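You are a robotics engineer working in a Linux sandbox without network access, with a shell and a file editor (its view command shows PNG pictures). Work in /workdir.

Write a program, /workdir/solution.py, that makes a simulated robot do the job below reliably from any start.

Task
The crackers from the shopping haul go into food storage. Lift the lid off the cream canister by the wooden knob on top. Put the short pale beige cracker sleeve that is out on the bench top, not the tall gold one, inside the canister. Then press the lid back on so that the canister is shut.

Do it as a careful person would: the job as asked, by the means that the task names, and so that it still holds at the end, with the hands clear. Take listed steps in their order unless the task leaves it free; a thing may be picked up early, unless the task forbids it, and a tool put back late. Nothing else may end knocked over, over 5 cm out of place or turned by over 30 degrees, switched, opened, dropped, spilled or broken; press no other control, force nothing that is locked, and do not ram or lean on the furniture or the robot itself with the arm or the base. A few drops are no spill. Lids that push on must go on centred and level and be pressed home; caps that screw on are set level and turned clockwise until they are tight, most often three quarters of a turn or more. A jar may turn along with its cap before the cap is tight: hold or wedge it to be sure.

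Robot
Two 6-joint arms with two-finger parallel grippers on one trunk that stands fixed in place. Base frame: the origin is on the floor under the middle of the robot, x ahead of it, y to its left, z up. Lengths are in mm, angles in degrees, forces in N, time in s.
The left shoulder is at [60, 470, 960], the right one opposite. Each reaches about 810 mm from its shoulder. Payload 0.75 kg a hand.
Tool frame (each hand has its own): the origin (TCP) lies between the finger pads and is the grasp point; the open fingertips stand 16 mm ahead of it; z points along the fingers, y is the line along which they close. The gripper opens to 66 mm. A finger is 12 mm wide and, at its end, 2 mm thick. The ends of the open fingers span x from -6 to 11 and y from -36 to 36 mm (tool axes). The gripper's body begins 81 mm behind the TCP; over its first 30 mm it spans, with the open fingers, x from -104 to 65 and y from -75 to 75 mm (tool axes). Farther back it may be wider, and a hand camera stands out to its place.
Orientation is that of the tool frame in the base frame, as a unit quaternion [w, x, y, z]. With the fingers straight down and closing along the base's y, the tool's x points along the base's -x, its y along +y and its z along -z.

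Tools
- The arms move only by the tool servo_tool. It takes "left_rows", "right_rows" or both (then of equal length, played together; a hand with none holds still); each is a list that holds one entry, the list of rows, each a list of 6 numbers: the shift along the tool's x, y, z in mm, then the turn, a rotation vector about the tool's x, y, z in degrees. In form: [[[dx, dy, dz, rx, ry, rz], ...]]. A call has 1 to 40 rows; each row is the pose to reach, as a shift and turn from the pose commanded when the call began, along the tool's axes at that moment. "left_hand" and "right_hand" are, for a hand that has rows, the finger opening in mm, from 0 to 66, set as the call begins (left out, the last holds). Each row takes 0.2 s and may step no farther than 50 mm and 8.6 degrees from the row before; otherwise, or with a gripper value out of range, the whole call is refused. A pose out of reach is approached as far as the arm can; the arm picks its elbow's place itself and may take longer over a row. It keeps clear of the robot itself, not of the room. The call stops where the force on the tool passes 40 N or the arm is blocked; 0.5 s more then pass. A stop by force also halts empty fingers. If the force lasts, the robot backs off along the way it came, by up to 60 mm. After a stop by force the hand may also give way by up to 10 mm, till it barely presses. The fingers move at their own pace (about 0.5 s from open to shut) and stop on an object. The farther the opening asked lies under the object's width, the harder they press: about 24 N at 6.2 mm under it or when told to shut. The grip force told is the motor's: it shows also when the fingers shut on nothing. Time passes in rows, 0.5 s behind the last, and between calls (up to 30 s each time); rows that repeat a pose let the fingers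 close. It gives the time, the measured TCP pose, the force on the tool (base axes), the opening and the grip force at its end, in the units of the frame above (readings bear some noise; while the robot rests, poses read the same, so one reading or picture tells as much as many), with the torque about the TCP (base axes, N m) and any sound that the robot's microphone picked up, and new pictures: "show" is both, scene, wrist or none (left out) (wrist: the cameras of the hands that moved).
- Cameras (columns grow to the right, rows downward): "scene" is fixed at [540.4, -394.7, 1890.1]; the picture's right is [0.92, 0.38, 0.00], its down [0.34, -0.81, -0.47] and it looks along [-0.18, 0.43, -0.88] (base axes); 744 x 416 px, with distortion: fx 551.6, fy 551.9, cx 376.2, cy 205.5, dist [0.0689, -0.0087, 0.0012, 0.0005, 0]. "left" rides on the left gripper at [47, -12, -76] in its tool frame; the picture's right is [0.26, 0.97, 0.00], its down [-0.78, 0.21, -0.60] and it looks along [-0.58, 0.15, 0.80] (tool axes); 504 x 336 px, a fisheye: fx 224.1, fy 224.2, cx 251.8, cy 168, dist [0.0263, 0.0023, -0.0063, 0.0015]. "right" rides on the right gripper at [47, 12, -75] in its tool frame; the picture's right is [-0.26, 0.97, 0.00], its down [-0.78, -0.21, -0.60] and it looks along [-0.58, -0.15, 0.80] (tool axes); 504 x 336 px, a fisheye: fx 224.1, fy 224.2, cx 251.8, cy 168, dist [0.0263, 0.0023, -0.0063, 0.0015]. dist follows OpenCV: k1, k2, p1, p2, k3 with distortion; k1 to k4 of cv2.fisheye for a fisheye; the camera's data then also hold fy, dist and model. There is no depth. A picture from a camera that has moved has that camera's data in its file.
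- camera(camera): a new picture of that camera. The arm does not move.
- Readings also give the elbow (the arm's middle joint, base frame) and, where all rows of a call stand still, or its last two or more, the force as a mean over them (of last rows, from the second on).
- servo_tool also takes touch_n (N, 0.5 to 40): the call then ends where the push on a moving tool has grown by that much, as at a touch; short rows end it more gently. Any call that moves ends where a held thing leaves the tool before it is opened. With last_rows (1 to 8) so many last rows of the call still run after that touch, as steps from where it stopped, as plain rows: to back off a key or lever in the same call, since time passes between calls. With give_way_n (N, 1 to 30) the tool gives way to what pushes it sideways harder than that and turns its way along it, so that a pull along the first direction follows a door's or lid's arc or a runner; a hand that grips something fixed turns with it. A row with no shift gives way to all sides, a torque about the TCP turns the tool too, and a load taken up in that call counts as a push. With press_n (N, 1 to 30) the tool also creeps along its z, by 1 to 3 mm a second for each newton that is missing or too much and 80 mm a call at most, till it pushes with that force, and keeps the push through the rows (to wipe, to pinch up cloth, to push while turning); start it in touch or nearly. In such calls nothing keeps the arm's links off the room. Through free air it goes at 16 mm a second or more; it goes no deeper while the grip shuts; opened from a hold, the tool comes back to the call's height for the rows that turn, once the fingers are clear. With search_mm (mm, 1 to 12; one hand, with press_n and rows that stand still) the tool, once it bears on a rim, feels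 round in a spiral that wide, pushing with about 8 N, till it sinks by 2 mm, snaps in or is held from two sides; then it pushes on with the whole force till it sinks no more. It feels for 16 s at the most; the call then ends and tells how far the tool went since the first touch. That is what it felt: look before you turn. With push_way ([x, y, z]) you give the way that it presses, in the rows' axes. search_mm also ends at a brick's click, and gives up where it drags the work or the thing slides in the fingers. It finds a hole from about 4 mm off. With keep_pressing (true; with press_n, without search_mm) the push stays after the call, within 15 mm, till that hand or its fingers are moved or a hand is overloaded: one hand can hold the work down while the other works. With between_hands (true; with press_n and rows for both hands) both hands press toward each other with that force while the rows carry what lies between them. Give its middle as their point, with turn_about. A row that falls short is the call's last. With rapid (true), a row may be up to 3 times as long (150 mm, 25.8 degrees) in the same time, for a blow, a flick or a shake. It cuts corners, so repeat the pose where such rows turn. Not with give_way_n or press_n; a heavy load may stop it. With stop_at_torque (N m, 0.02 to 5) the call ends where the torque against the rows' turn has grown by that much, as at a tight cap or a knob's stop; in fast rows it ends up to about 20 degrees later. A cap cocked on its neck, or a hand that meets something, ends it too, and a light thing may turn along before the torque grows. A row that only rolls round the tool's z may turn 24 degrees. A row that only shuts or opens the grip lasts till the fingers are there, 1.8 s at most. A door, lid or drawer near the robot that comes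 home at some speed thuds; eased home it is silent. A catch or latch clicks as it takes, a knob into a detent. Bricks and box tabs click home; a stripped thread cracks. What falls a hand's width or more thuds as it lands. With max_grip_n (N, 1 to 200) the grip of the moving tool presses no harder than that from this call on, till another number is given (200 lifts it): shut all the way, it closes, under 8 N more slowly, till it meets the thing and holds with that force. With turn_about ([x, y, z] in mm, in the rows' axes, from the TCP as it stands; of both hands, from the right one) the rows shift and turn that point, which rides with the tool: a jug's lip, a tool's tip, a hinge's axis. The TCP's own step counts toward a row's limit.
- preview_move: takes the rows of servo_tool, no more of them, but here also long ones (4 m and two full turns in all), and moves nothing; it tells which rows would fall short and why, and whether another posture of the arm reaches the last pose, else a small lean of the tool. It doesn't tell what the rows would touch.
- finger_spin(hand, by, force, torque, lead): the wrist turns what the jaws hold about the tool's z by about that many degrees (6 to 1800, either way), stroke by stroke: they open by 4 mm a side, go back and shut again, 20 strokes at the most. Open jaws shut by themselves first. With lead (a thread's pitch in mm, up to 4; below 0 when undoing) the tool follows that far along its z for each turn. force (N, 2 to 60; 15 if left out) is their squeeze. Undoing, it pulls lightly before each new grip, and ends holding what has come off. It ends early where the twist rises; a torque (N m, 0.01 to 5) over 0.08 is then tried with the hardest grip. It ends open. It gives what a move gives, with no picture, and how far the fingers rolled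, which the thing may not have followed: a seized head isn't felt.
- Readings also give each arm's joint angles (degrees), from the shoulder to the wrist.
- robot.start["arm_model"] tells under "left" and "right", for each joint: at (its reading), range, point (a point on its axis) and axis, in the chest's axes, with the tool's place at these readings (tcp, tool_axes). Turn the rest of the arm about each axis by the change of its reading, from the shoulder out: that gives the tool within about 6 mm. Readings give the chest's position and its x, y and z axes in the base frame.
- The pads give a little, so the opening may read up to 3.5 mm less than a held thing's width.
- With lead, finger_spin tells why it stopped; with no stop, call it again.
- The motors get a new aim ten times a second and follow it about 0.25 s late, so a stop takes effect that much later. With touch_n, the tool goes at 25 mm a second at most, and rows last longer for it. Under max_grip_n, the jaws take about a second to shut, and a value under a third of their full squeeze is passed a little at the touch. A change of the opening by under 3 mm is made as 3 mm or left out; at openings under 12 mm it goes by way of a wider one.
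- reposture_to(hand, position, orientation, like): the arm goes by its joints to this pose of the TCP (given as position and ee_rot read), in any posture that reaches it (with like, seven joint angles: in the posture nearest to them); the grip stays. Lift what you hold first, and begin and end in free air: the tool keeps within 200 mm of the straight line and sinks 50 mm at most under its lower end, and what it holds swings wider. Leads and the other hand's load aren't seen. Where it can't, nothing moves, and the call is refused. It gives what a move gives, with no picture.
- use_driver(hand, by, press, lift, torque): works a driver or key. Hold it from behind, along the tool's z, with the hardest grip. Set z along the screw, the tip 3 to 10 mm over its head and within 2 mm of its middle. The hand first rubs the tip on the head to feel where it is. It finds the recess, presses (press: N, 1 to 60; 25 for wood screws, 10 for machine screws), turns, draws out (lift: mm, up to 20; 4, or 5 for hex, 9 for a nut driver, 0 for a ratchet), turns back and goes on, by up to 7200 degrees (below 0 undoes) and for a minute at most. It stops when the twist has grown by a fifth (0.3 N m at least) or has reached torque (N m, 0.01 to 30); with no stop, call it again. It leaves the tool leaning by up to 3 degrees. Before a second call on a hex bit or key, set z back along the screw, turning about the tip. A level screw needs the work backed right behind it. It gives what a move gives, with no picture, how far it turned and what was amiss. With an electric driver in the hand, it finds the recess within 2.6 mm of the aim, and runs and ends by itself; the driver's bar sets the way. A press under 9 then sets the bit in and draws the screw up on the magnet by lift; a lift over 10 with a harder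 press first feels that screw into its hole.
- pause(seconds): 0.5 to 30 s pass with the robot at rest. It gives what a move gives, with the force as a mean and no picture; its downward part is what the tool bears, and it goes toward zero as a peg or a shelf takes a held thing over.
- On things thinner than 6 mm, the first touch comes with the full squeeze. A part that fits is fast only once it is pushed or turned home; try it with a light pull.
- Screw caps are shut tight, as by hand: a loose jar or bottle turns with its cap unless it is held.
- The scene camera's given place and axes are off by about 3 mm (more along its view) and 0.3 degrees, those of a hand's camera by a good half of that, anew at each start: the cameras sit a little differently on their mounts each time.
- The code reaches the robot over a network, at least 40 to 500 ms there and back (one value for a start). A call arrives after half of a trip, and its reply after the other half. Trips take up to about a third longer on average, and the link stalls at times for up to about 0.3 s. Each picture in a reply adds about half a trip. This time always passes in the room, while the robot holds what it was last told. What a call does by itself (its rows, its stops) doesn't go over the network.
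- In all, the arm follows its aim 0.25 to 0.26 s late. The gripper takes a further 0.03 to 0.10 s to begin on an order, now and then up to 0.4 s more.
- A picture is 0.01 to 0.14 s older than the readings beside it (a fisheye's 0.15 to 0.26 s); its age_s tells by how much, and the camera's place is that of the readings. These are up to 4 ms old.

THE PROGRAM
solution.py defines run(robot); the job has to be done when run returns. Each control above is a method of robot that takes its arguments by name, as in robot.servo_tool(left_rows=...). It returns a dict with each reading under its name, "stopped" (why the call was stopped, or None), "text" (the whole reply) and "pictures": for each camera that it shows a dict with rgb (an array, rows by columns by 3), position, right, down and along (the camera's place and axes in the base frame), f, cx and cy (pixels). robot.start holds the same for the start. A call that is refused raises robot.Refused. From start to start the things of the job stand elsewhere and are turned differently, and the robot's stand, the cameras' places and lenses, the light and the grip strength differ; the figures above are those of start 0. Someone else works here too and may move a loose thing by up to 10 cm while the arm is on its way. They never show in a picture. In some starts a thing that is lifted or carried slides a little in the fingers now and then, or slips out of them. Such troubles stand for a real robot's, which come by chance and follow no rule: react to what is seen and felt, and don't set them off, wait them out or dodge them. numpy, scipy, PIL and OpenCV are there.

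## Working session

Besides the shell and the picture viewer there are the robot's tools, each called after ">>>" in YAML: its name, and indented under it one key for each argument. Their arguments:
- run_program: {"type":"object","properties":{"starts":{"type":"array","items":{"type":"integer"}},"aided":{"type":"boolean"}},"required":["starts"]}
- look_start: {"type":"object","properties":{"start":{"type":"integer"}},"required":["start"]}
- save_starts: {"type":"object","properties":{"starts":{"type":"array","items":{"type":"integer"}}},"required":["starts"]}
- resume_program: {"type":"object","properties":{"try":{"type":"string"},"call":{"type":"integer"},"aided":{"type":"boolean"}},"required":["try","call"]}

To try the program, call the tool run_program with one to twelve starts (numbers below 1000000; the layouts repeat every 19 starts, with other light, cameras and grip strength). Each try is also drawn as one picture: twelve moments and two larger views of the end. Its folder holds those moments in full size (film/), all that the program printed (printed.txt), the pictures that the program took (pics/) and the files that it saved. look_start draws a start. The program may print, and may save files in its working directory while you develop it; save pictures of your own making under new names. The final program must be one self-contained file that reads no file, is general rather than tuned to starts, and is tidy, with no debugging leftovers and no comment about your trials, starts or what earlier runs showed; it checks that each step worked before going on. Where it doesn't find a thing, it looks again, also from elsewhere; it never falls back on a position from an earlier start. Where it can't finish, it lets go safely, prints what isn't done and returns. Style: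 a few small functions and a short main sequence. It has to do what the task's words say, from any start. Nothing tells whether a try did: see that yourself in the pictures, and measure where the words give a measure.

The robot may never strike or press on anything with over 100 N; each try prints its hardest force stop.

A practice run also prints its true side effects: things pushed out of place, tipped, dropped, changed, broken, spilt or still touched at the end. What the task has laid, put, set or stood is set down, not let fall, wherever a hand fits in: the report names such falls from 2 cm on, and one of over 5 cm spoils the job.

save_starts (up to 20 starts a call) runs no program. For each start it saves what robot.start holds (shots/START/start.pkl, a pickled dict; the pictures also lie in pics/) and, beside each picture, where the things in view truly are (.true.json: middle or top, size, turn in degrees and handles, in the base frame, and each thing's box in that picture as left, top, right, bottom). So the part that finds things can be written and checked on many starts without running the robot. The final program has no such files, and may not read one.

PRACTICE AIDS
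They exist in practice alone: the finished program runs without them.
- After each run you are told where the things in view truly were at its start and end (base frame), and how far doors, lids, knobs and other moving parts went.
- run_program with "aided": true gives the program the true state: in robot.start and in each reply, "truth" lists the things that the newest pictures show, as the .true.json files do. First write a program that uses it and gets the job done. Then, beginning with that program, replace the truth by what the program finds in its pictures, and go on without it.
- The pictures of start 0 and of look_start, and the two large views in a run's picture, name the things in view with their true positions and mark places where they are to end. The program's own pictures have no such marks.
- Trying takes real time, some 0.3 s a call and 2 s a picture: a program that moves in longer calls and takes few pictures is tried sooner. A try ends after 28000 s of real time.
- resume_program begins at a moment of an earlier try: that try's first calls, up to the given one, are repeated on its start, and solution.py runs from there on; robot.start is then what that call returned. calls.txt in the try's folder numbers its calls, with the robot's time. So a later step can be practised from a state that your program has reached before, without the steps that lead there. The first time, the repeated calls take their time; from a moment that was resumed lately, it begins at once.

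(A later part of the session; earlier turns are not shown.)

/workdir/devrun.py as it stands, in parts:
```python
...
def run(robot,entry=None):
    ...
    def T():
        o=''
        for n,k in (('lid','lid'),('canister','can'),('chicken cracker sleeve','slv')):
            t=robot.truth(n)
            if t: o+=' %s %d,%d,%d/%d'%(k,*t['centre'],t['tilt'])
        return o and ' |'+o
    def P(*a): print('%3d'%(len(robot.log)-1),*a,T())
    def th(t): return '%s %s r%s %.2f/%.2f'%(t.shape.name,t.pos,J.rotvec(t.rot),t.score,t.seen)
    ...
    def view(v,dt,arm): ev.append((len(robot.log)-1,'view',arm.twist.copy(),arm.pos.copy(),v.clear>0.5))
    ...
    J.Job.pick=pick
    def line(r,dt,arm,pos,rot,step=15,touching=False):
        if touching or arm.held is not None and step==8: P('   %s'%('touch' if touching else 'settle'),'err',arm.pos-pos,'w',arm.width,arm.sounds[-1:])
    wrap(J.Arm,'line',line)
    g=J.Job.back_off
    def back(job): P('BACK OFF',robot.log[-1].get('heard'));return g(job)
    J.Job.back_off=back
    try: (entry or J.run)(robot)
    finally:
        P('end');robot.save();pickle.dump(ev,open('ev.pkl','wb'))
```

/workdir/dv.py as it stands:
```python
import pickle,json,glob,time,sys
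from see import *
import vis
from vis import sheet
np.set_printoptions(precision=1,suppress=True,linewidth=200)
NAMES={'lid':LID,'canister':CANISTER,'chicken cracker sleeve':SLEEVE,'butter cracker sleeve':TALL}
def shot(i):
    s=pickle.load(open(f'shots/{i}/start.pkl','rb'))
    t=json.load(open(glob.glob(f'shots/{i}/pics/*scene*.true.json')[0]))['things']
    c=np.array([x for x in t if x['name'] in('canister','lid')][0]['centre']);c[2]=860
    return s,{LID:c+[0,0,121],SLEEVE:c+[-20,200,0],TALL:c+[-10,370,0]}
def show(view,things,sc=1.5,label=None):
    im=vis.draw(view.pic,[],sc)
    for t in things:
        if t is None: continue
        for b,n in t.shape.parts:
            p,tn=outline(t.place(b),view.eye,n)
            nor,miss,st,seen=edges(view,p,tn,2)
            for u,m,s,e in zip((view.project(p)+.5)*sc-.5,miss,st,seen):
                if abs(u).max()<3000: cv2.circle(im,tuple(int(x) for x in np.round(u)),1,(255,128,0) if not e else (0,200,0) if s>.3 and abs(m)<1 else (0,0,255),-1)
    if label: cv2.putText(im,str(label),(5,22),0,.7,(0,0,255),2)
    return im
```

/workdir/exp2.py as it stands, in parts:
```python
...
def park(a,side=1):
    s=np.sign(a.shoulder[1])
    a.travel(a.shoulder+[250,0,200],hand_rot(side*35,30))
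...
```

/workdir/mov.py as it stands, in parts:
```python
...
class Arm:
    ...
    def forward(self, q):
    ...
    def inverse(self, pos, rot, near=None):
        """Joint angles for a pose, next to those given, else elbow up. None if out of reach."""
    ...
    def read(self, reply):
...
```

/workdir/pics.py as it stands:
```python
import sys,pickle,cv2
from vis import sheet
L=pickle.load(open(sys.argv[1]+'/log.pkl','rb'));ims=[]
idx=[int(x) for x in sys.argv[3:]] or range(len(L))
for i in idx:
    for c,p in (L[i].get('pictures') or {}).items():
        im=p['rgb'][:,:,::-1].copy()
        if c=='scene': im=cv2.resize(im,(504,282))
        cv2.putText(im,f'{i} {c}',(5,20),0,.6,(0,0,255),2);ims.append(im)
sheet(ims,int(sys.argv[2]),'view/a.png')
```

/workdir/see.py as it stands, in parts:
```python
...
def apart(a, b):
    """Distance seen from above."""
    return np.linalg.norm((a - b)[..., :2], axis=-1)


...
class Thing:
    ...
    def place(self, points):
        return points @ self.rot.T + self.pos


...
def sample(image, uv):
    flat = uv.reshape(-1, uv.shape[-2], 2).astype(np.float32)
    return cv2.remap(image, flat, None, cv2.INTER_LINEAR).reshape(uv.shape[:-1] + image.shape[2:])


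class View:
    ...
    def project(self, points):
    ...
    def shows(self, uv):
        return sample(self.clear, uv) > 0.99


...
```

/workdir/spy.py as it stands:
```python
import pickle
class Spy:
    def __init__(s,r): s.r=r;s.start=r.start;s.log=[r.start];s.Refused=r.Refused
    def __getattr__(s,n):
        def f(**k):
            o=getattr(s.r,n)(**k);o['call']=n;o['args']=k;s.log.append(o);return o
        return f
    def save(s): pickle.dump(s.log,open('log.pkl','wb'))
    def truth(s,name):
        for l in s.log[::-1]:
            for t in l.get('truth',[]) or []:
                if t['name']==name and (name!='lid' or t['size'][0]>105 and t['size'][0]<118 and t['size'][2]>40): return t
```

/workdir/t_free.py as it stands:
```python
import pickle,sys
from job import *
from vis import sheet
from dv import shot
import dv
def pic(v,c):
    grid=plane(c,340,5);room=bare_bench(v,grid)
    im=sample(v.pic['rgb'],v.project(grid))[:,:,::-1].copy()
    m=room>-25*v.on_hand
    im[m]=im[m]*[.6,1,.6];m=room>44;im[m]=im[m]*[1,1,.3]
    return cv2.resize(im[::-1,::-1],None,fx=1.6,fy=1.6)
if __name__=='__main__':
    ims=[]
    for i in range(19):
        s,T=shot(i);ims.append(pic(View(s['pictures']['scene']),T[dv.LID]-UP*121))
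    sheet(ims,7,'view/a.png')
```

```bash
cd /workdir; python - <<'E'
s=open('job.py').read()
s=s.replace("cv2.GaussianBlur(view.tone, (0, 0), 0.8), axis=(0, 1))), axis=2)","cv2.GaussianBlur(view.tone, (0, 0), 1.6), axis=(0, 1))), axis=2)")
s=s.replace("(rough < 0.35 + 1.8 * np.percentile(rough[around], 30))","(rough < 0.03 + 1.4 * np.percentile(rough[around], 30))")
s=s.replace("cv2.MORPH_OPEN, np.ones((5, 5)))","cv2.MORPH_OPEN, np.ones((7, 7)))")
open('job.py','w').write(s)
E
python t_free.py; cat t_plan.py; cat vis.py
```

```text
import pickle,time,json,glob
from job import *
import job as J
np.set_printoptions(precision=1,suppress=True,linewidth=200)
class R: pass
for i in (0,1,3,14,2,15):
    s=pickle.load(open(f'shots/{i}/start.pkl','rb'));r=R();r.start=s
    j=Job(r);v=View(s['pictures']['scene']);t0=time.time()
    j.things=recognise(v,np.array([500.,0,860]));j.views=[v]
    print(i,{k.name:(t.pos.round(),round(t.score,2)) for k,t in j.things.items()},round(time.time()-t0,1))
    lid=j.things[LID];j.things[CANISTER]=can=Thing(CANISTER,lid.pos-UP*SEATED)
    def show(p):
        print('    ',p and (p.arm.side,round(p.azimuth),p.lean,p.swing,round(p.merit(),1),round(p.margin,1),p.goal-can.pos),round(time.time()-t0,1))
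    j.survey=lambda *a:None
    got=[]
    j.shift=lambda p:(show(p),got.append(p))
    j.stow=lambda p,c:show(p)
    j.take_lid_off();j.things[LID]=Thing(LID,got[-1].goal)
    j.put_sleeve_in();p=got[-1];j.things[SLEEVE]=Thing(SLEEVE,p.goal,turn(UP*p.swing)@p.thing.rot)
    j.put_sleeve_in()
import numpy as np, cv2, pickle
def axes(p): return np.array([p['right'],p['down'],p['along']],float)
def proj(p,X):
    c=(np.asarray(X,float)-p['position'])@axes(p).T
    k=p['dist']
    if p['model']=='fisheye':
        r=np.hypot(c[...,0],c[...,1])+1e-9; th=np.arctan2(r,c[...,2]);t2=th*th
        s=th*(1+t2*(k[0]+t2*(k[1]+t2*(k[2]+t2*k[3]))))/r
        x,y=c[...,0]*s,c[...,1]*s
    else:
        a,b=c[...,0]/c[...,2],c[...,1]/c[...,2];r2=a*a+b*b
        s=1+r2*(k[0]+r2*(k[1]+r2*k[4]))
        x=a*s+2*k[2]*a*b+k[3]*(r2+2*a*a);y=b*s+k[2]*(r2+2*b*b)+2*k[3]*a*b
    return np.stack([p['cx']+p['f']*x,p['cy']+p['fy']*y],-1)
def circ(c,r,n=72):
    a=np.linspace(0,2*np.pi,n);return np.array(c)+r*np.c_[np.cos(a),np.sin(a),0*a]
def box(c,s,yaw):
    a=np.radians(yaw);R=np.array([[np.cos(a),-np.sin(a),0],[np.sin(a),np.cos(a),0],[0,0,1]])
    V=np.array([[i,j,k] for i in(-.5,.5) for j in(-.5,.5) for k in(-.5,.5)])
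    return [np.linspace(V[i],V[j],10)*s@R.T+c for i in range(8) for j in range(i) if np.abs(V[i]-V[j]).sum()==1]
def draw(p,curves,sc=2,col=(0,0,255),im=None):
    if im is None: im=cv2.resize(p['rgb'][:,:,::-1],None,fx=sc,fy=sc,interpolation=cv2.INTER_CUBIC)
    for c in curves:
        u=(proj(p,c)+.5)*sc-.5
        cv2.polylines(im,[np.round(u*16).astype(np.int32)],False,col,1,cv2.LINE_AA,4)
    return im
def sheet(ims,cols,name):
    h=max(i.shape[0] for i in ims);w=max(i.shape[1] for i in ims)
    ims=[cv2.copyMakeBorder(i,0,h-i.shape[0],0,w-i.shape[1],0) for i in ims]
    while len(ims)%cols: ims.append(ims[0]*0)
    cv2.imwrite(name,np.vstack([np.hstack(ims[k:k+cols]) for k in range(0,len(ims),cols)]))
def rays(p,uv):
    uv=np.asarray(uv,float).reshape(-1,1,2);K=np.array([[p['f'],0,p['cx']],[0,p['fy'],p['cy']],[0,0,1]])
    if p['model']=='fisheye': n=cv2.fisheye.undistortPoints(uv,K,np.array(p['dist'],float))
    else: n=cv2.undistortPoints(uv,K,np.array(p['dist'],float))
    d=np.c_[n.reshape(-1,2),np.ones(len(n))];d/=np.linalg.norm(d,axis=1)[:,None]
    return d@axes(p)
def lab(p,s=1.0): return cv2.cvtColor(cv2.GaussianBlur(p['rgb'].astype(np.float32)/255,(0,0),s),cv2.COLOR_RGB2Lab)
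def knob(p,guess,R=11.):
    l=lab(p);m=((l[...,2]>20)&(l[...,1]>3)).astype(np.uint8)
    cs,_=cv2.findContours(m,0,1);g=proj(p,guess)
    c=min([c for c in cs if cv2.contourArea(c)>60],key=lambda c:np.linalg.norm(c[:,0].mean(0)-g))[:,0]
    d=rays(p,c);ax=d.mean(0);ax/=np.linalg.norm(ax)
    a=np.arccos(d@ax).mean()+.5/p['f']
    return p['position']+ax*R/np.sin(a)
```

View /workdir/view/a.png

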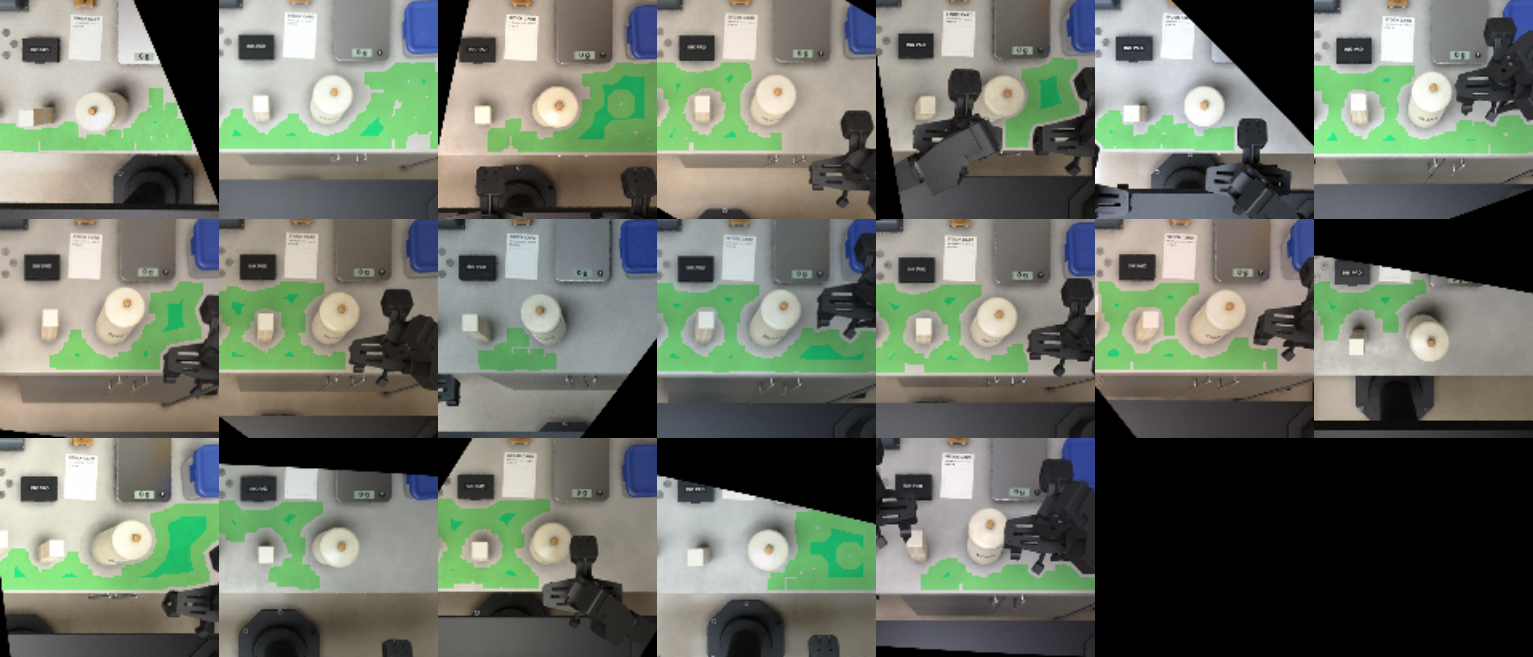

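```bash
cd /workdir; python - <<'E'
s=open('job.py').read()
a=s.index("def bare_bench");b=s.index("# ---------------------------------------------------------------- moving")
s=s[:a]+'''def bare_bench(view, grid):
    """For each point of a 5 mm grid on the bench around the canister: how far it is from anything but plain bench."""
    fine, soft = (np.dstack(np.gradient(cv2.GaussianBlur(view.tone, (0, 0), blur), axis=(0, 1))) for blur in (1.4, 5))
    sharp = np.minimum(np.linalg.norm(fine, axis=2), np.linalg.norm(fine - soft, axis=2))
    uv = view.project(grid)
    sharp, shown = sample(cv2.blur(sharp, (3, 3)), uv), view.shows(uv)
    around = shown & (np.abs(apart(grid, grid.mean((0, 1))) - 100) < 25)
    if around.sum() < 100:
        return np.zeros(shown.shape)
    lab = sample(cv2.GaussianBlur(view.lab, (0, 0), 2), uv)
    tint = 100 * lab[..., 1:] / (lab[..., :1] + 16)
    alike = np.linalg.norm(tint - np.median(tint[around], axis=0), axis=2) < 5
    _, marks = cv2.connectedComponents((sharp > 0.03 + 1.5 * np.percentile(sharp[around], 30)).astype(np.uint8))
    smooth = (shown & alike & ((marks == 0) | (np.bincount(marks.ravel())[marks] < 8))).astype(np.uint8)
    _, patches = cv2.connectedComponents(cv2.morphologyEx(smooth, cv2.MORPH_OPEN, np.ones((7, 7))), connectivity=4)
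    bench = (patches == np.bincount(patches[around], weights=patches[around] > 0).argmax()) & (patches > 0)
    return 5 * cv2.distanceTransform(np.pad(bench, 1).astype(np.uint8), cv2.DIST_L2, 5)[1:-1, 1:-1] - 25 * view.on_hand


'''+s[b:]
open('job.py','w').write(s)
E
python t_free.py
```

```text
(no output)
```

View /workdir/view/a.png

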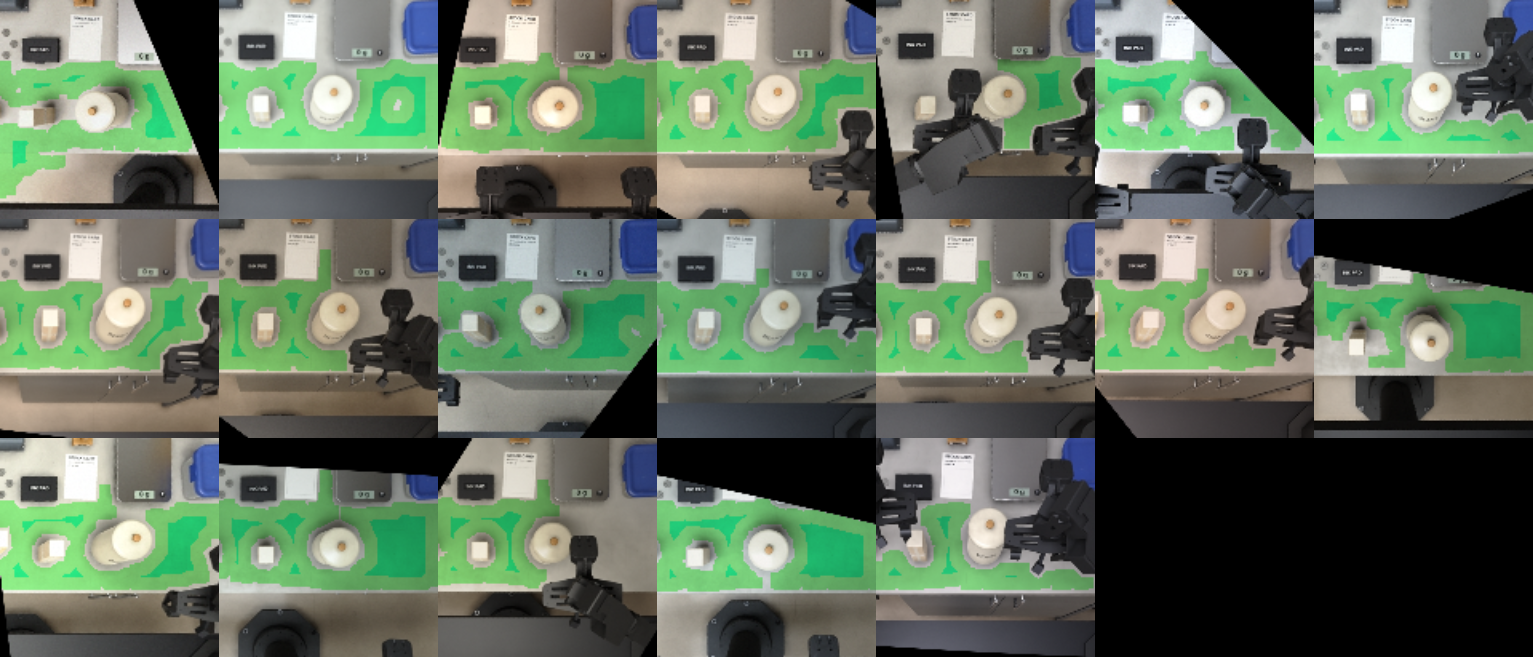

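```bash
cd /workdir; python - <<'E'
s=open('job.py').read()
s=s.replace('''        room = np.max([bare_bench(view, grid) for view in self.views], axis=0)[::4, ::4]
''','''        self.front = self.front or min(thing.pos[0] for thing in self.things.values()) - 105
        room = np.minimum(np.max([bare_bench(view, grid) for view in self.views], axis=0), grid[..., 0] - self.front)[::4, ::4]
''')
s=s.replace("self.things, self.views, self.relayed = {}, [], False","self.things, self.views, self.front, self.relayed = {}, [], None, False")
s=s.replace('''    return thing.score > 0.75 and view.colour(thing.place(thing.shape.top * [0.6, 0.6, 1]))[0] > 45
''','''    top = thing.place(thing.shape.top * [0.6, 0.6, 1])
    return thing.score > 0.75 and view.colour(top)[0] > 45 and (thing.shape is TALL or view.shows(view.project(top)).mean() > 0.6)
''')
open('job.py','w').write(s)
E
python t_plan.py
```

```text
0 {'short sleeve': (array([482., 145., 860.]), np.float64(0.92)), 'lid': (array([502., -51., 981.]), np.float64(0.89)), 'tall sleeve': (array([494., 311., 860.]), np.float64(0.87))} 0.6Traceback (most recent call last):
  File "/workdir/t_plan.py", line 18, in <module>
    j.take_lid_off();j.things[LID]=Thing(LID,got[-1].goal)
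    ~~~~~~~~~~~~~~^^
  File "/workdir/job.py", line 688, in take_lid_off
    raise Setback("there is no way to put the lid aside")
job.Setback: there is no way to put the lid aside
```

>>> run_program:
  starts: [0,3,6]
  aided: true

```text
start 0: the program crashed; ended at 0 s after 0 calls; force stops 0; side effects: none; picture: runs/008_start0/film.png
truly, at the start (base frame, mm): canister middle [501.0, -45.0, 927.0], turned -90.0 degrees; chicken cracker sleeve middle [481.0, 155.0, 920.0], turned -90.0 degrees; lid middle [501.0, -45.0, 1003.0], turned -90.0 degrees; butter cracker sleeve middle [491.0, 325.0, 959.0], turned -90.0 degrees
truly, at the end (base frame, mm): canister middle [501.0, -45.0, 927.0], turned -90.0 degrees; chicken cracker sleeve middle [481.0, 155.0, 920.0], turned -90.0 degrees; lid middle [501.0, -45.0, 1003.0], turned -90.0 degrees; butter cracker sleeve middle [491.0, 325.0, 959.0], turned -90.0 degrees
  0 end  | lid 501,-45,1003/0 can 501,-45,927/0 slv 481,155,920/0
Traceback (most recent call last):
  File "/workdir/devrun.py", line 37, in run
    try: (entry or J.run)(robot)
         ~~~~~~~~~~~~~~~~^^^^^^^
  File "/workdir/job.py", line 801, in run
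    trouble = persist(job, step)
  File "/workdir/job.py", line 786, in persist
    if step():
       ~~~~^^
  File "/workdir/job.py", line 679, in take_lid_off
    self.survey(LID, CANISTER)
    ~~~~~~~~~~~^^^^^^^^^^^^^^^
  File "/workdir/devrun.py", line 20, in g
    r=f(*a,**k);after(r,time.process_time()-t0,*a,**k);return r
  File "/workdir/job.py", line 580, in survey
    for view in self.look_around():
                ~~~~~~~~~~~~~~~~^^
  File "/workdir/job.py", line 566, in look_around
    self.park()
    ~~~~~~~~~^^
  File "/workdir/job.py", line 563, in park
    arm.travel(*self.post(arm))
    ~~~~~~~~~~^^^^^^^^^^^^^^^^^
  File "/workdir/job.py", line 405, in travel
    self.follow(np.linspace(self.q, self.inverse(pos, rot), 4)[1:])
    ~~~~~~~~~~~^^^^^^^^^^^^^^^^^^^^^^^^^^^^^^^^^^^^^^^^^^^^^^^^^^^^
  File "/workdir/job.py", line 381, in follow
    falling, rising = self.friction(q)
                      ~~~~~~~~~~~~~^^^
  File "/workdir/job.py", line 359, in friction
    return self.learnt + [[0.15, out / 240, 0.8, 0.3, 0.45, 0.3], [-0.15, -0.2, -0.3, -0.3, -0.1, -0.3]]
           ~~~~~~~~~~~~^~~~~~~~~~~~~~~~~~~~~~~~~~~~~~~~~~~~~~~~~~~~~~~~~~~~~~~~~~~~~~~~~~~~~~~~~~~~~~~~~
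ValueError: setting an array element with a sequence. The requested array has an inhomogeneous shape after 2 dimensions. The detected shape was (2, 6) + inhomogeneous part.

start 3: the program crashed; ended at 0 s after 0 calls; force stops 0; side effects: none; picture: runs/008_start3/film.png
truly, at the start (base frame, mm): canister middle [551.0, -95.0, 927.0], turned -90.0 degrees; chicken cracker sleeve middle [531.0, 105.0, 920.0], turned -90.0 degrees; lid middle [551.0, -95.0, 1003.0], turned -90.0 degrees; butter cracker sleeve middle [541.0, 275.0, 959.0], turned -90.0 degrees
truly, at the end (base frame, mm): canister middle [551.0, -95.0, 927.0], turned -90.0 degrees; chicken cracker sleeve middle [531.0, 105.0, 920.0], turned -90.0 degrees; lid middle [551.0, -95.0, 1003.0], turned -90.0 degrees; butter cracker sleeve middle [541.0, 275.0, 959.0], turned -90.0 degrees
  0 end  | lid 551,-95,1003/0 can 551,-95,927/0 slv 531,105,920/0
Traceback (most recent call last):
  File "/workdir/devrun.py", line 37, in run
    try: (entry or J.run)(robot)
         ~~~~~~~~~~~~~~~~^^^^^^^
  File "/workdir/job.py", line 801, in run
    trouble = persist(job, step)
  File "/workdir/job.py", line 786, in persist
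    if step():
       ~~~~^^
  File "/workdir/job.py", line 679, in take_lid_off
    self.survey(LID, CANISTER)
    ~~~~~~~~~~~^^^^^^^^^^^^^^^
  File "/workdir/devrun.py", line 20, in g
    r=f(*a,**k);after(r,time.process_time()-t0,*a,**k);return r
  File "/workdir/job.py", line 580, in survey
    for view in self.look_around():
                ~~~~~~~~~~~~~~~~^^
  File "/workdir/job.py", line 566, in look_around
    self.park()
    ~~~~~~~~~^^
  File "/workdir/job.py", line 563, in park
    arm.travel(*self.post(arm))
    ~~~~~~~~~~^^^^^^^^^^^^^^^^^
  File "/workdir/job.py", line 405, in travel
    self.follow(np.linspace(self.q, self.inverse(pos, rot), 4)[1:])
    ~~~~~~~~~~~^^^^^^^^^^^^^^^^^^^^^^^^^^^^^^^^^^^^^^^^^^^^^^^^^^^^
  File "/workdir/job.py", line 381, in follow
    falling, rising = self.friction(q)
                      ~~~~~~~~~~~~~^^^
  File "/workdir/job.py", line 359, in friction
    return self.learnt + [[0.15, out / 240, 0.8, 0.3, 0.45, 0.3], [-0.15, -0.2, -0.3, -0.3, -0.1, -0.3]]
           ~~~~~~~~~~~~^~~~~~~~~~~~~~~~~~~~~~~~~~~~~~~~~~~~~~~~~~~~~~~~~~~~~~~~~~~~~~~~~~~~~~~~~~~~~~~~~
ValueError: setting an array element with a sequence. The requested array has an inhomogeneous shape after 2 dimensions. The detected shape was (2, 6) + inhomogeneous part.

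start 6: the program crashed; ended at 0 s after 0 calls; force stops 0; side effects: none; picture: runs/008_start6/film.png
truly, at the start (base frame, mm): canister middle [401.0, -145.0, 927.0], turned -90.0 degrees; chicken cracker sleeve middle [381.0, 55.0, 920.0], turned -90.0 degrees; lid middle [401.0, -145.0, 1003.0], turned -90.0 degrees; butter cracker sleeve middle [391.0, 225.0, 959.0], turned -90.0 degrees; flap middle [578.0, 657.0, 1072.0], turned to -0.0 degrees (shut 0.0, open 170.0); butter cracker box middle [578.0, 657.0, 966.0], turned 84.0 degrees; flap middle [668.0, 627.0, 1050.0], turned to -0.0 degrees (shut 0.0, open 170.0); bench scale tare button middle [564.0, -305.0, 879.0], slid to -0.0 (shut 0.0, open 2.0); cash drawer middle [417.0, 420.0, 749.0], slid to 0.0 (shut 0.0, open 270.0); clip middle [612.0, -365.0, 928.0], turned to 0.0 degrees (shut 0.0, open 100.0)
truly, at the end (base frame, mm): canister middle [401.0, -145.0, 927.0], turned -90.0 degrees; chicken cracker sleeve middle [381.0, 55.0, 920.0], turned -90.0 degrees; lid middle [401.0, -145.0, 1003.0], turned -90.0 degrees; butter cracker sleeve middle [391.0, 225.0, 959.0], turned -90.0 degrees; flap middle [578.0, 657.0, 1072.0], turned to -0.0 degrees (shut 0.0, open 170.0); butter cracker box middle [578.0, 657.0, 966.0], turned 84.0 degrees; flap middle [668.0, 627.0, 1050.0], turned to -0.0 degrees (shut 0.0, open 170.0); bench scale tare button middle [564.0, -305.0, 879.0], slid to -0.0 (shut 0.0, open 2.0); cash drawer middle [417.0, 420.0, 749.0], slid to 0.0 (shut 0.0, open 270.0); clip middle [612.0, -365.0, 928.0], turned to 0.0 degrees (shut 0.0, open 100.0)
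truly, parts that move: flap turns from 0 (shut) to 170 (open) degrees: -0 at the start, -0 to -0 on the way, -0 at the end; flap turns from 0 (shut) to 170 (open) degrees: -0 at the start, -0 to -0 on the way, -0 at the end; bench scale tare button slides from 0 (shut) to 2 (open) mm: -0 at the start, -0 to -0 on the way, -0 at the end; cash drawer slides from 0 (shut) to 270 (open) mm: 0 at the start, 0 to 0 on the way, 0 at the end; clip turns from 0 (shut) to 100 (open) degrees: 0 at the start, 0 to 0 on the way, 0 at the end
  0 end  | lid 401,-145,1003/0 can 401,-145,927/0 slv 381,55,920/0
Traceback (most recent call last):
  File "/workdir/devrun.py", line 37, in run
    try: (entry or J.run)(robot)
         ~~~~~~~~~~~~~~~~^^^^^^^
  File "/workdir/job.py", line 801, in run
    trouble = persist(job, step)
  File "/workdir/job.py", line 786, in persist
    if step():
       ~~~~^^
  File "/workdir/job.py", line 679, in take_lid_off
    self.survey(LID, CANISTER)
    ~~~~~~~~~~~^^^^^^^^^^^^^^^
  File "/workdir/devrun.py", line 20, in g
    r=f(*a,**k);after(r,time.process_time()-t0,*a,**k);return r
  File "/workdir/job.py", line 580, in survey
    for view in self.look_around():
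                ~~~~~~~~~~~~~~~~^^
  File "/workdir/job.py", line 566, in look_around
    self.park()
    ~~~~~~~~~^^
  File "/workdir/job.py", line 563, in park
    arm.travel(*self.post(arm))
    ~~~~~~~~~~^^^^^^^^^^^^^^^^^
  File "/workdir/job.py", line 405, in travel
    self.follow(np.linspace(self.q, self.inverse(pos, rot), 4)[1:])
    ~~~~~~~~~~~^^^^^^^^^^^^^^^^^^^^^^^^^^^^^^^^^^^^^^^^^^^^^^^^^^^^
  File "/workdir/job.py", line 381, in follow
    falling, rising = self.friction(q)
                      ~~~~~~~~~~~~~^^^
  File "/workdir/job.py", line 359, in friction
    return self.learnt + [[0.15, out / 240, 0.8, 0.3, 0.45, 0.3], [-0.15, -0.2, -0.3, -0.3, -0.1, -0.3]]
           ~~~~~~~~~~~~^~~~~~~~~~~~~~~~~~~~~~~~~~~~~~~~~~~~~~~~~~~~~~~~~~~~~~~~~~~~~~~~~~~~~~~~~~~~~~~~~
ValueError: setting an array element with a sequence. The requested array has an inhomogeneous shape after 2 dimensions. The detected shape was (2, 6) + inhomogeneous part.
```

```bash
cd /workdir; sed -n 312,352p job.py; python - <<'E'
s=open('devrun.py').read()
s=s.replace("    def P(*a): print('%3d'%(len(robot.log)-1),*a,T())","    out=open('dev.txt','w')\n    def P(*a): print('%3d'%(len(robot.log)-1),*a,T(),file=out,flush=True)")
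s=s.replace("""    finally:
        P('end')""","""    except Exception:
        P(traceback.format_exc());print('CRASH',traceback.format_exc().splitlines()[-1])
    finally:
        P('end')""")
open('devrun.py','w').write(s)
E
```

```text
def leeway(joints):
    """Degrees left to the nearest joint limit."""
    return min((joints - LIMITS[:, 0]).min(), (LIMITS[:, 1] - joints).min())


class Arm:
    """pos is the TCP as read; rot is its orientation, corrected by twist from what the hand's camera saw."""

    def __init__(self, robot, side):
        self.robot, self.side = robot, side
        model = robot.start["arm_model"][side]
        corners = np.array([model["point"][1], model["point"][3], model["point"][5], model["tcp"]])
        self.shoulder = corners[0] + robot.start["chest position"]
        self.links = np.linalg.norm(np.diff(corners, axis=0), axis=1)
        self.twist, self.lag, self.learnt = np.eye(3), np.zeros(6), np.zeros((2, 6))
        self.blind, self.sounds = {}, []
        self.held, self.trail = None, []
        self.read(robot.start)

    def forward(self, q):
        upper = Rotation.from_euler("ZY", q[..., :2], degrees=True)
        fore = upper * Rotation.from_euler("Y", q[..., 2:3], degrees=True)
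        hand = fore * Rotation.from_euler("ZYZ", q[..., 3:], degrees=True)
        return self.shoulder + sum(r.apply(UP * a) for r, a in zip((upper, fore, hand), self.links)), hand.as_matrix()

    def inverse(self, pos, rot):
        """Joint angles with the elbow up; out of reach, the elbow comes out straight."""
        a, b, c = self.links
        wrist = pos - c * rot[..., 2] - self.shoulder
        far = np.linalg.norm(wrist, axis=-1)
        bend = np.arccos(np.clip((far * far - a * a - b * b) / (2 * a * b), -1, 1))
        yaw = np.arctan2(wrist[..., 1], wrist[..., 0])
        pitch = np.arccos(wrist[..., 2] / far) - np.arctan2(b * np.sin(bend), a + b * np.cos(bend))
        m = Rotation.from_euler("ZY", np.stack([yaw, pitch + bend], -1)).inv().as_matrix() @ rot
        return np.degrees(np.stack([yaw, pitch, bend, np.arctan2(m[..., 1, 2], m[..., 0, 2]),
                                    np.arccos(m[..., 2, 2].clip(-1, 1)), np.arctan2(m[..., 2, 1], -m[..., 2, 0])], -1))

    def read(self, reply):
        self.pos = np.array(reply[self.side + "_position"])
        rot = Rotation.from_quat(np.roll(reply[self.side + "_ee_rot"], -1)).as_matrix()
        self.q, self.rot = self.inverse(self.pos, rot), self.twist @ rot
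```

```bash
cd /workdir; python - <<'E'
s=open('job.py').read()
s=s.replace('''        upper = Rotation.from_euler("ZY", q[..., :2], degrees=True)
        fore = upper * Rotation.from_euler("Y", q[..., 2:3], degrees=True)
''','''        upper, fore = (Rotation.from_euler("ZY", q[..., :2] + q[..., 2:3] * [0, bent], degrees=True) for bent in (0, 1))
''')
open('job.py','w').write(s)
E
python - <<'E'
import pickle
from job import *
class R:
    def servo_tool(s,**k):
        print({a:np.array(b).shape for a,b in k.items()}, np.array(list(k.values())[0])[0][-1]);return dict(s.start,stopped=None)
r=R();r.start=pickle.load(open('shots/0/start.pkl','rb'))
j=Job(r)
for a in j.arms: print(a.q,a.forward(a.q)[0],a.pos,a.inverse(*j.post(a)))
j.park()
E
```

```text
[-5.95822612e+01  2.64728340e+01  3.42451136e+01  6.05533413e-02
  1.20048941e+02 -5.94376990e+01] [ 260.2  129.1 1180.9] [ 260.2  129.1 1180.9] [-40.79797562 -28.48990401  98.55430337  28.60435949  74.80421063
 140.46906559]
[-2.42838576e-02 -8.05762888e+00  7.95160552e+01  5.72666808e-04
  1.08885346e+02  2.05082688e-01] [ 300.3 -470.2 1158.6] [ 300.3 -470.2 1158.6] [ -0.79552751 -28.5042184   98.56035345  28.60190153  74.8103646
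 140.47525899]
{'left_rows': (1, 40, 6)} [-44.895 146.421 -29.813 -18.999 -23.583  96.188]
{'left_rows': (1, 32, 6)} [107.719 -25.29    7.345 -11.473  19.14   82.224]
{'right_rows': (1, 39, 6)} [ -0.151  89.127 -35.248 -56.143  19.658 130.449]
```

>>> run_program:
  starts: [0]
  aided: true

```text
start 0: the program ran to its end; ended at 103 s after 56 calls; force stops 0; side effects: none; picture: runs/009_start0/film.png
truly, at the start (base frame, mm): canister middle [501.0, -45.0, 927.0], turned -90.0 degrees; chicken cracker sleeve middle [481.0, 155.0, 920.0], turned -90.0 degrees; lid middle [501.0, -45.0, 1003.0], turned -90.0 degrees; butter cracker sleeve middle [491.0, 325.0, 959.0], turned -90.0 degrees
truly, at the end (base frame, mm): canister middle [503.0, -47.0, 927.0], turned -90.0 degrees; chicken cracker sleeve middle [481.0, 155.0, 920.0], turned -90.0 degrees; butter cracker sleeve middle [491.0, 325.0, 959.0], turned -90.0 degrees; lid middle [497.0, -246.0, 882.0], turned -89.0 degrees
truly, parts that move: bench scale tare button slides from 0 (shut) to 2 (open) mm: -0 at the start, -0 to -0 on the way, -0 at the end; clip turns from 0 (shut) to 100 (open) degrees: 0 at the start, 0 to 0 on the way, 0 at the end; ink pad lid turns from 0 (shut) to 180 (open) degrees: -0 at the start, -0 to -0 on the way, -0 at the end; print key slides from 0 (shut) to 3 (open) mm: -0 at the start, -0 to -0 on the way, -0 at the end; right bench cupboard door turns from 0 (shut) to 108 (open) degrees: 0 at the start, 0 to 0 on the way, 0 at the end
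Starting over: there is no way to bring the sleeve to the canister
Starting over: there is no way to bring the sleeve to the canister
Starting over: there is no way to bring the sleeve to the canister
Starting over: there is no way to bring the sleeve to the canister
Starting over: there is no way to bring the sleeve to the canister
Starting over: there is no way to bring the sleeve to the canister
Starting over: there is no way to bring the sleeve to the canister
Starting over: there is no way to bring the sleeve to the canister
Not done: putting the sleeve in, pressing the lid on - there is no way to bring the sleeve to the canister
```

```bash
cd /workdir; cat runs/009_start0/dev.txt | head -24; python pics.py runs/009_start0 3 $(seq 0 33)
```

```text
  6 survey 3 views 0.8s short [482 145 860] 0.92; lid [502 -52 981] 0.92; tall  [494 311 860] 0.82; canis [502 -52 860] 0.00  | lid 501,-45,1003/0 can 501,-45,927/0 slv 481,155,920/0
  6 PICK right lid az 65 lean 32 swing 0 merit 21.2 goal [ 501.8 -251.6  860. ]  | lid 501,-45,1003/0 can 501,-45,927/0 slv 481,155,920/0
  9    see lid [506.1 -31.  987.7] r[ 5.  -2.7  0. ] 0.84/0.89 tcp [ 460.3 -143.2 1131.7]  | lid 501,-45,1003/0 can 501,-45,927/0 slv 481,155,920/0
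 11    see lid [495.8 -50.7 987.4] r[-2.6  4.9 -0. ] 0.73/0.85 tcp [ 499.7  -43.6 1063.3]  | lid 501,-45,1003/0 can 501,-45,927/0 slv 481,155,920/0
 15    see lid [502.8 -44.9 991.1] r[ 1.8 -0.3 -0. ] 1.00/0.90 tcp [ 502.4  -46.1 1078.8]  | lid 501,-45,1003/0 can 501,-45,927/0 slv 481,155,920/0
 18    see lid [503.7 -48.2 991.8] r[-0.  -0.2 -0. ] 1.00/0.81 tcp [ 503.   -48.1 1033.6]  | lid 501,-45,1003/0 can 501,-45,927/0 slv 481,155,920/0
 20    held lid [504.6 -48.4 994.2] r[ 0.2  0.  -0. ] 1.00/0.48 in hand [-22.7   2.5  35.9] w 19.7  | lid 502,-45,1006/0 can 501,-45,927/0 slv 481,155,920/0
 24    held lid [ 504.7 -254.1  889.7] r[ 0.1 -0.8 -0.5] 1.00/0.49 in hand [-23.1   2.6  36.1] w 19.7  | lid 497,-248,902/1 can 503,-47,927/0 slv 481,155,920/0
 25    touch err [ 3.  -1.7  3.4] w 19.6 ['pop']  | lid 497,-247,882/0 can 503,-47,927/0 slv 481,155,920/0
 32 survey 3 views 0.6s short [482 145 860] 0.88; lid [ 497 -252  860] 0.99; tall  [494 311 860] 0.85; canis [504 -56 860] 0.95  | lid 497,-246,882/0 can 503,-47,927/0 slv 481,155,920/0
 35 survey 3 views 0.6s short [482 145 860] 0.88; lid [ 496 -252  860] 0.99; tall  [494 311 860] 0.84; canis [505 -56 860] 0.97  | lid 497,-246,882/0 can 503,-47,927/0 slv 481,155,920/0
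 35 BACK OFF None  | lid 497,-246,882/0 can 503,-47,927/0 slv 481,155,920/0
 38 survey 3 views 0.6s short [483 145 860] 0.90; lid [ 496 -252  860] 0.99; tall  [494 311 860] 0.85; canis [505 -56 860] 0.95  | lid 497,-246,882/0 can 503,-47,927/0 slv 481,155,920/0
 38 BACK OFF None  | lid 497,-246,882/0 can 503,-47,927/0 slv 481,155,920/0
 41 survey 3 views 0.6s short [483 145 860] 0.86; lid [ 496 -252  860] 1.00; tall  [889 246 860] 0.75; canis [505 -56 860] 0.96  | lid 497,-246,882/0 can 503,-47,927/0 slv 481,155,920/0
 41 BACK OFF None  | lid 497,-246,882/0 can 503,-47,927/0 slv 481,155,920/0
 44 survey 3 views 0.6s short [482 145 860] 0.90; lid [ 496 -252  860] 1.00; tall  [494 311 860] 0.83; canis [506 -55 860] 0.96  | lid 497,-246,882/0 can 503,-47,927/0 slv 481,155,920/0
 44 BACK OFF None  | lid 497,-246,882/0 can 503,-47,927/0 slv 481,155,920/0
 47 survey 3 views 0.7s short [483 145 860] 0.92; lid [ 496 -252  860] 0.99; tall  [494 312 860] 0.85; canis [505 -55 860] 0.97  | lid 497,-246,882/0 can 503,-47,927/0 slv 481,155,920/0
 47 BACK OFF None  | lid 497,-246,882/0 can 503,-47,927/0 slv 481,155,920/0
 50 survey 3 views 0.7s short [483 145 860] 0.88; lid [ 497 -252  860] 1.00; tall  [494 311 860] 0.87; canis [505 -55 860] 0.96  | lid 497,-246,882/0 can 503,-47,927/0 slv 481,155,920/0
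 50 BACK OFF None  | lid 497,-246,882/0 can 503,-47,927/0 slv 481,155,920/0
 53 survey 3 views 0.6s short [482 145 860] 0.91; lid [ 496 -252  860] 1.00; tall  [494 311 860] 0.81; canis [505 -56 860] 0.96  | lid 497,-246,882/0 can 503,-47,927/0 slv 481,155,920/0
 53 BACK OFF None  | lid 497,-246,882/0 can 503,-47,927/0 slv 481,155,920/0
```

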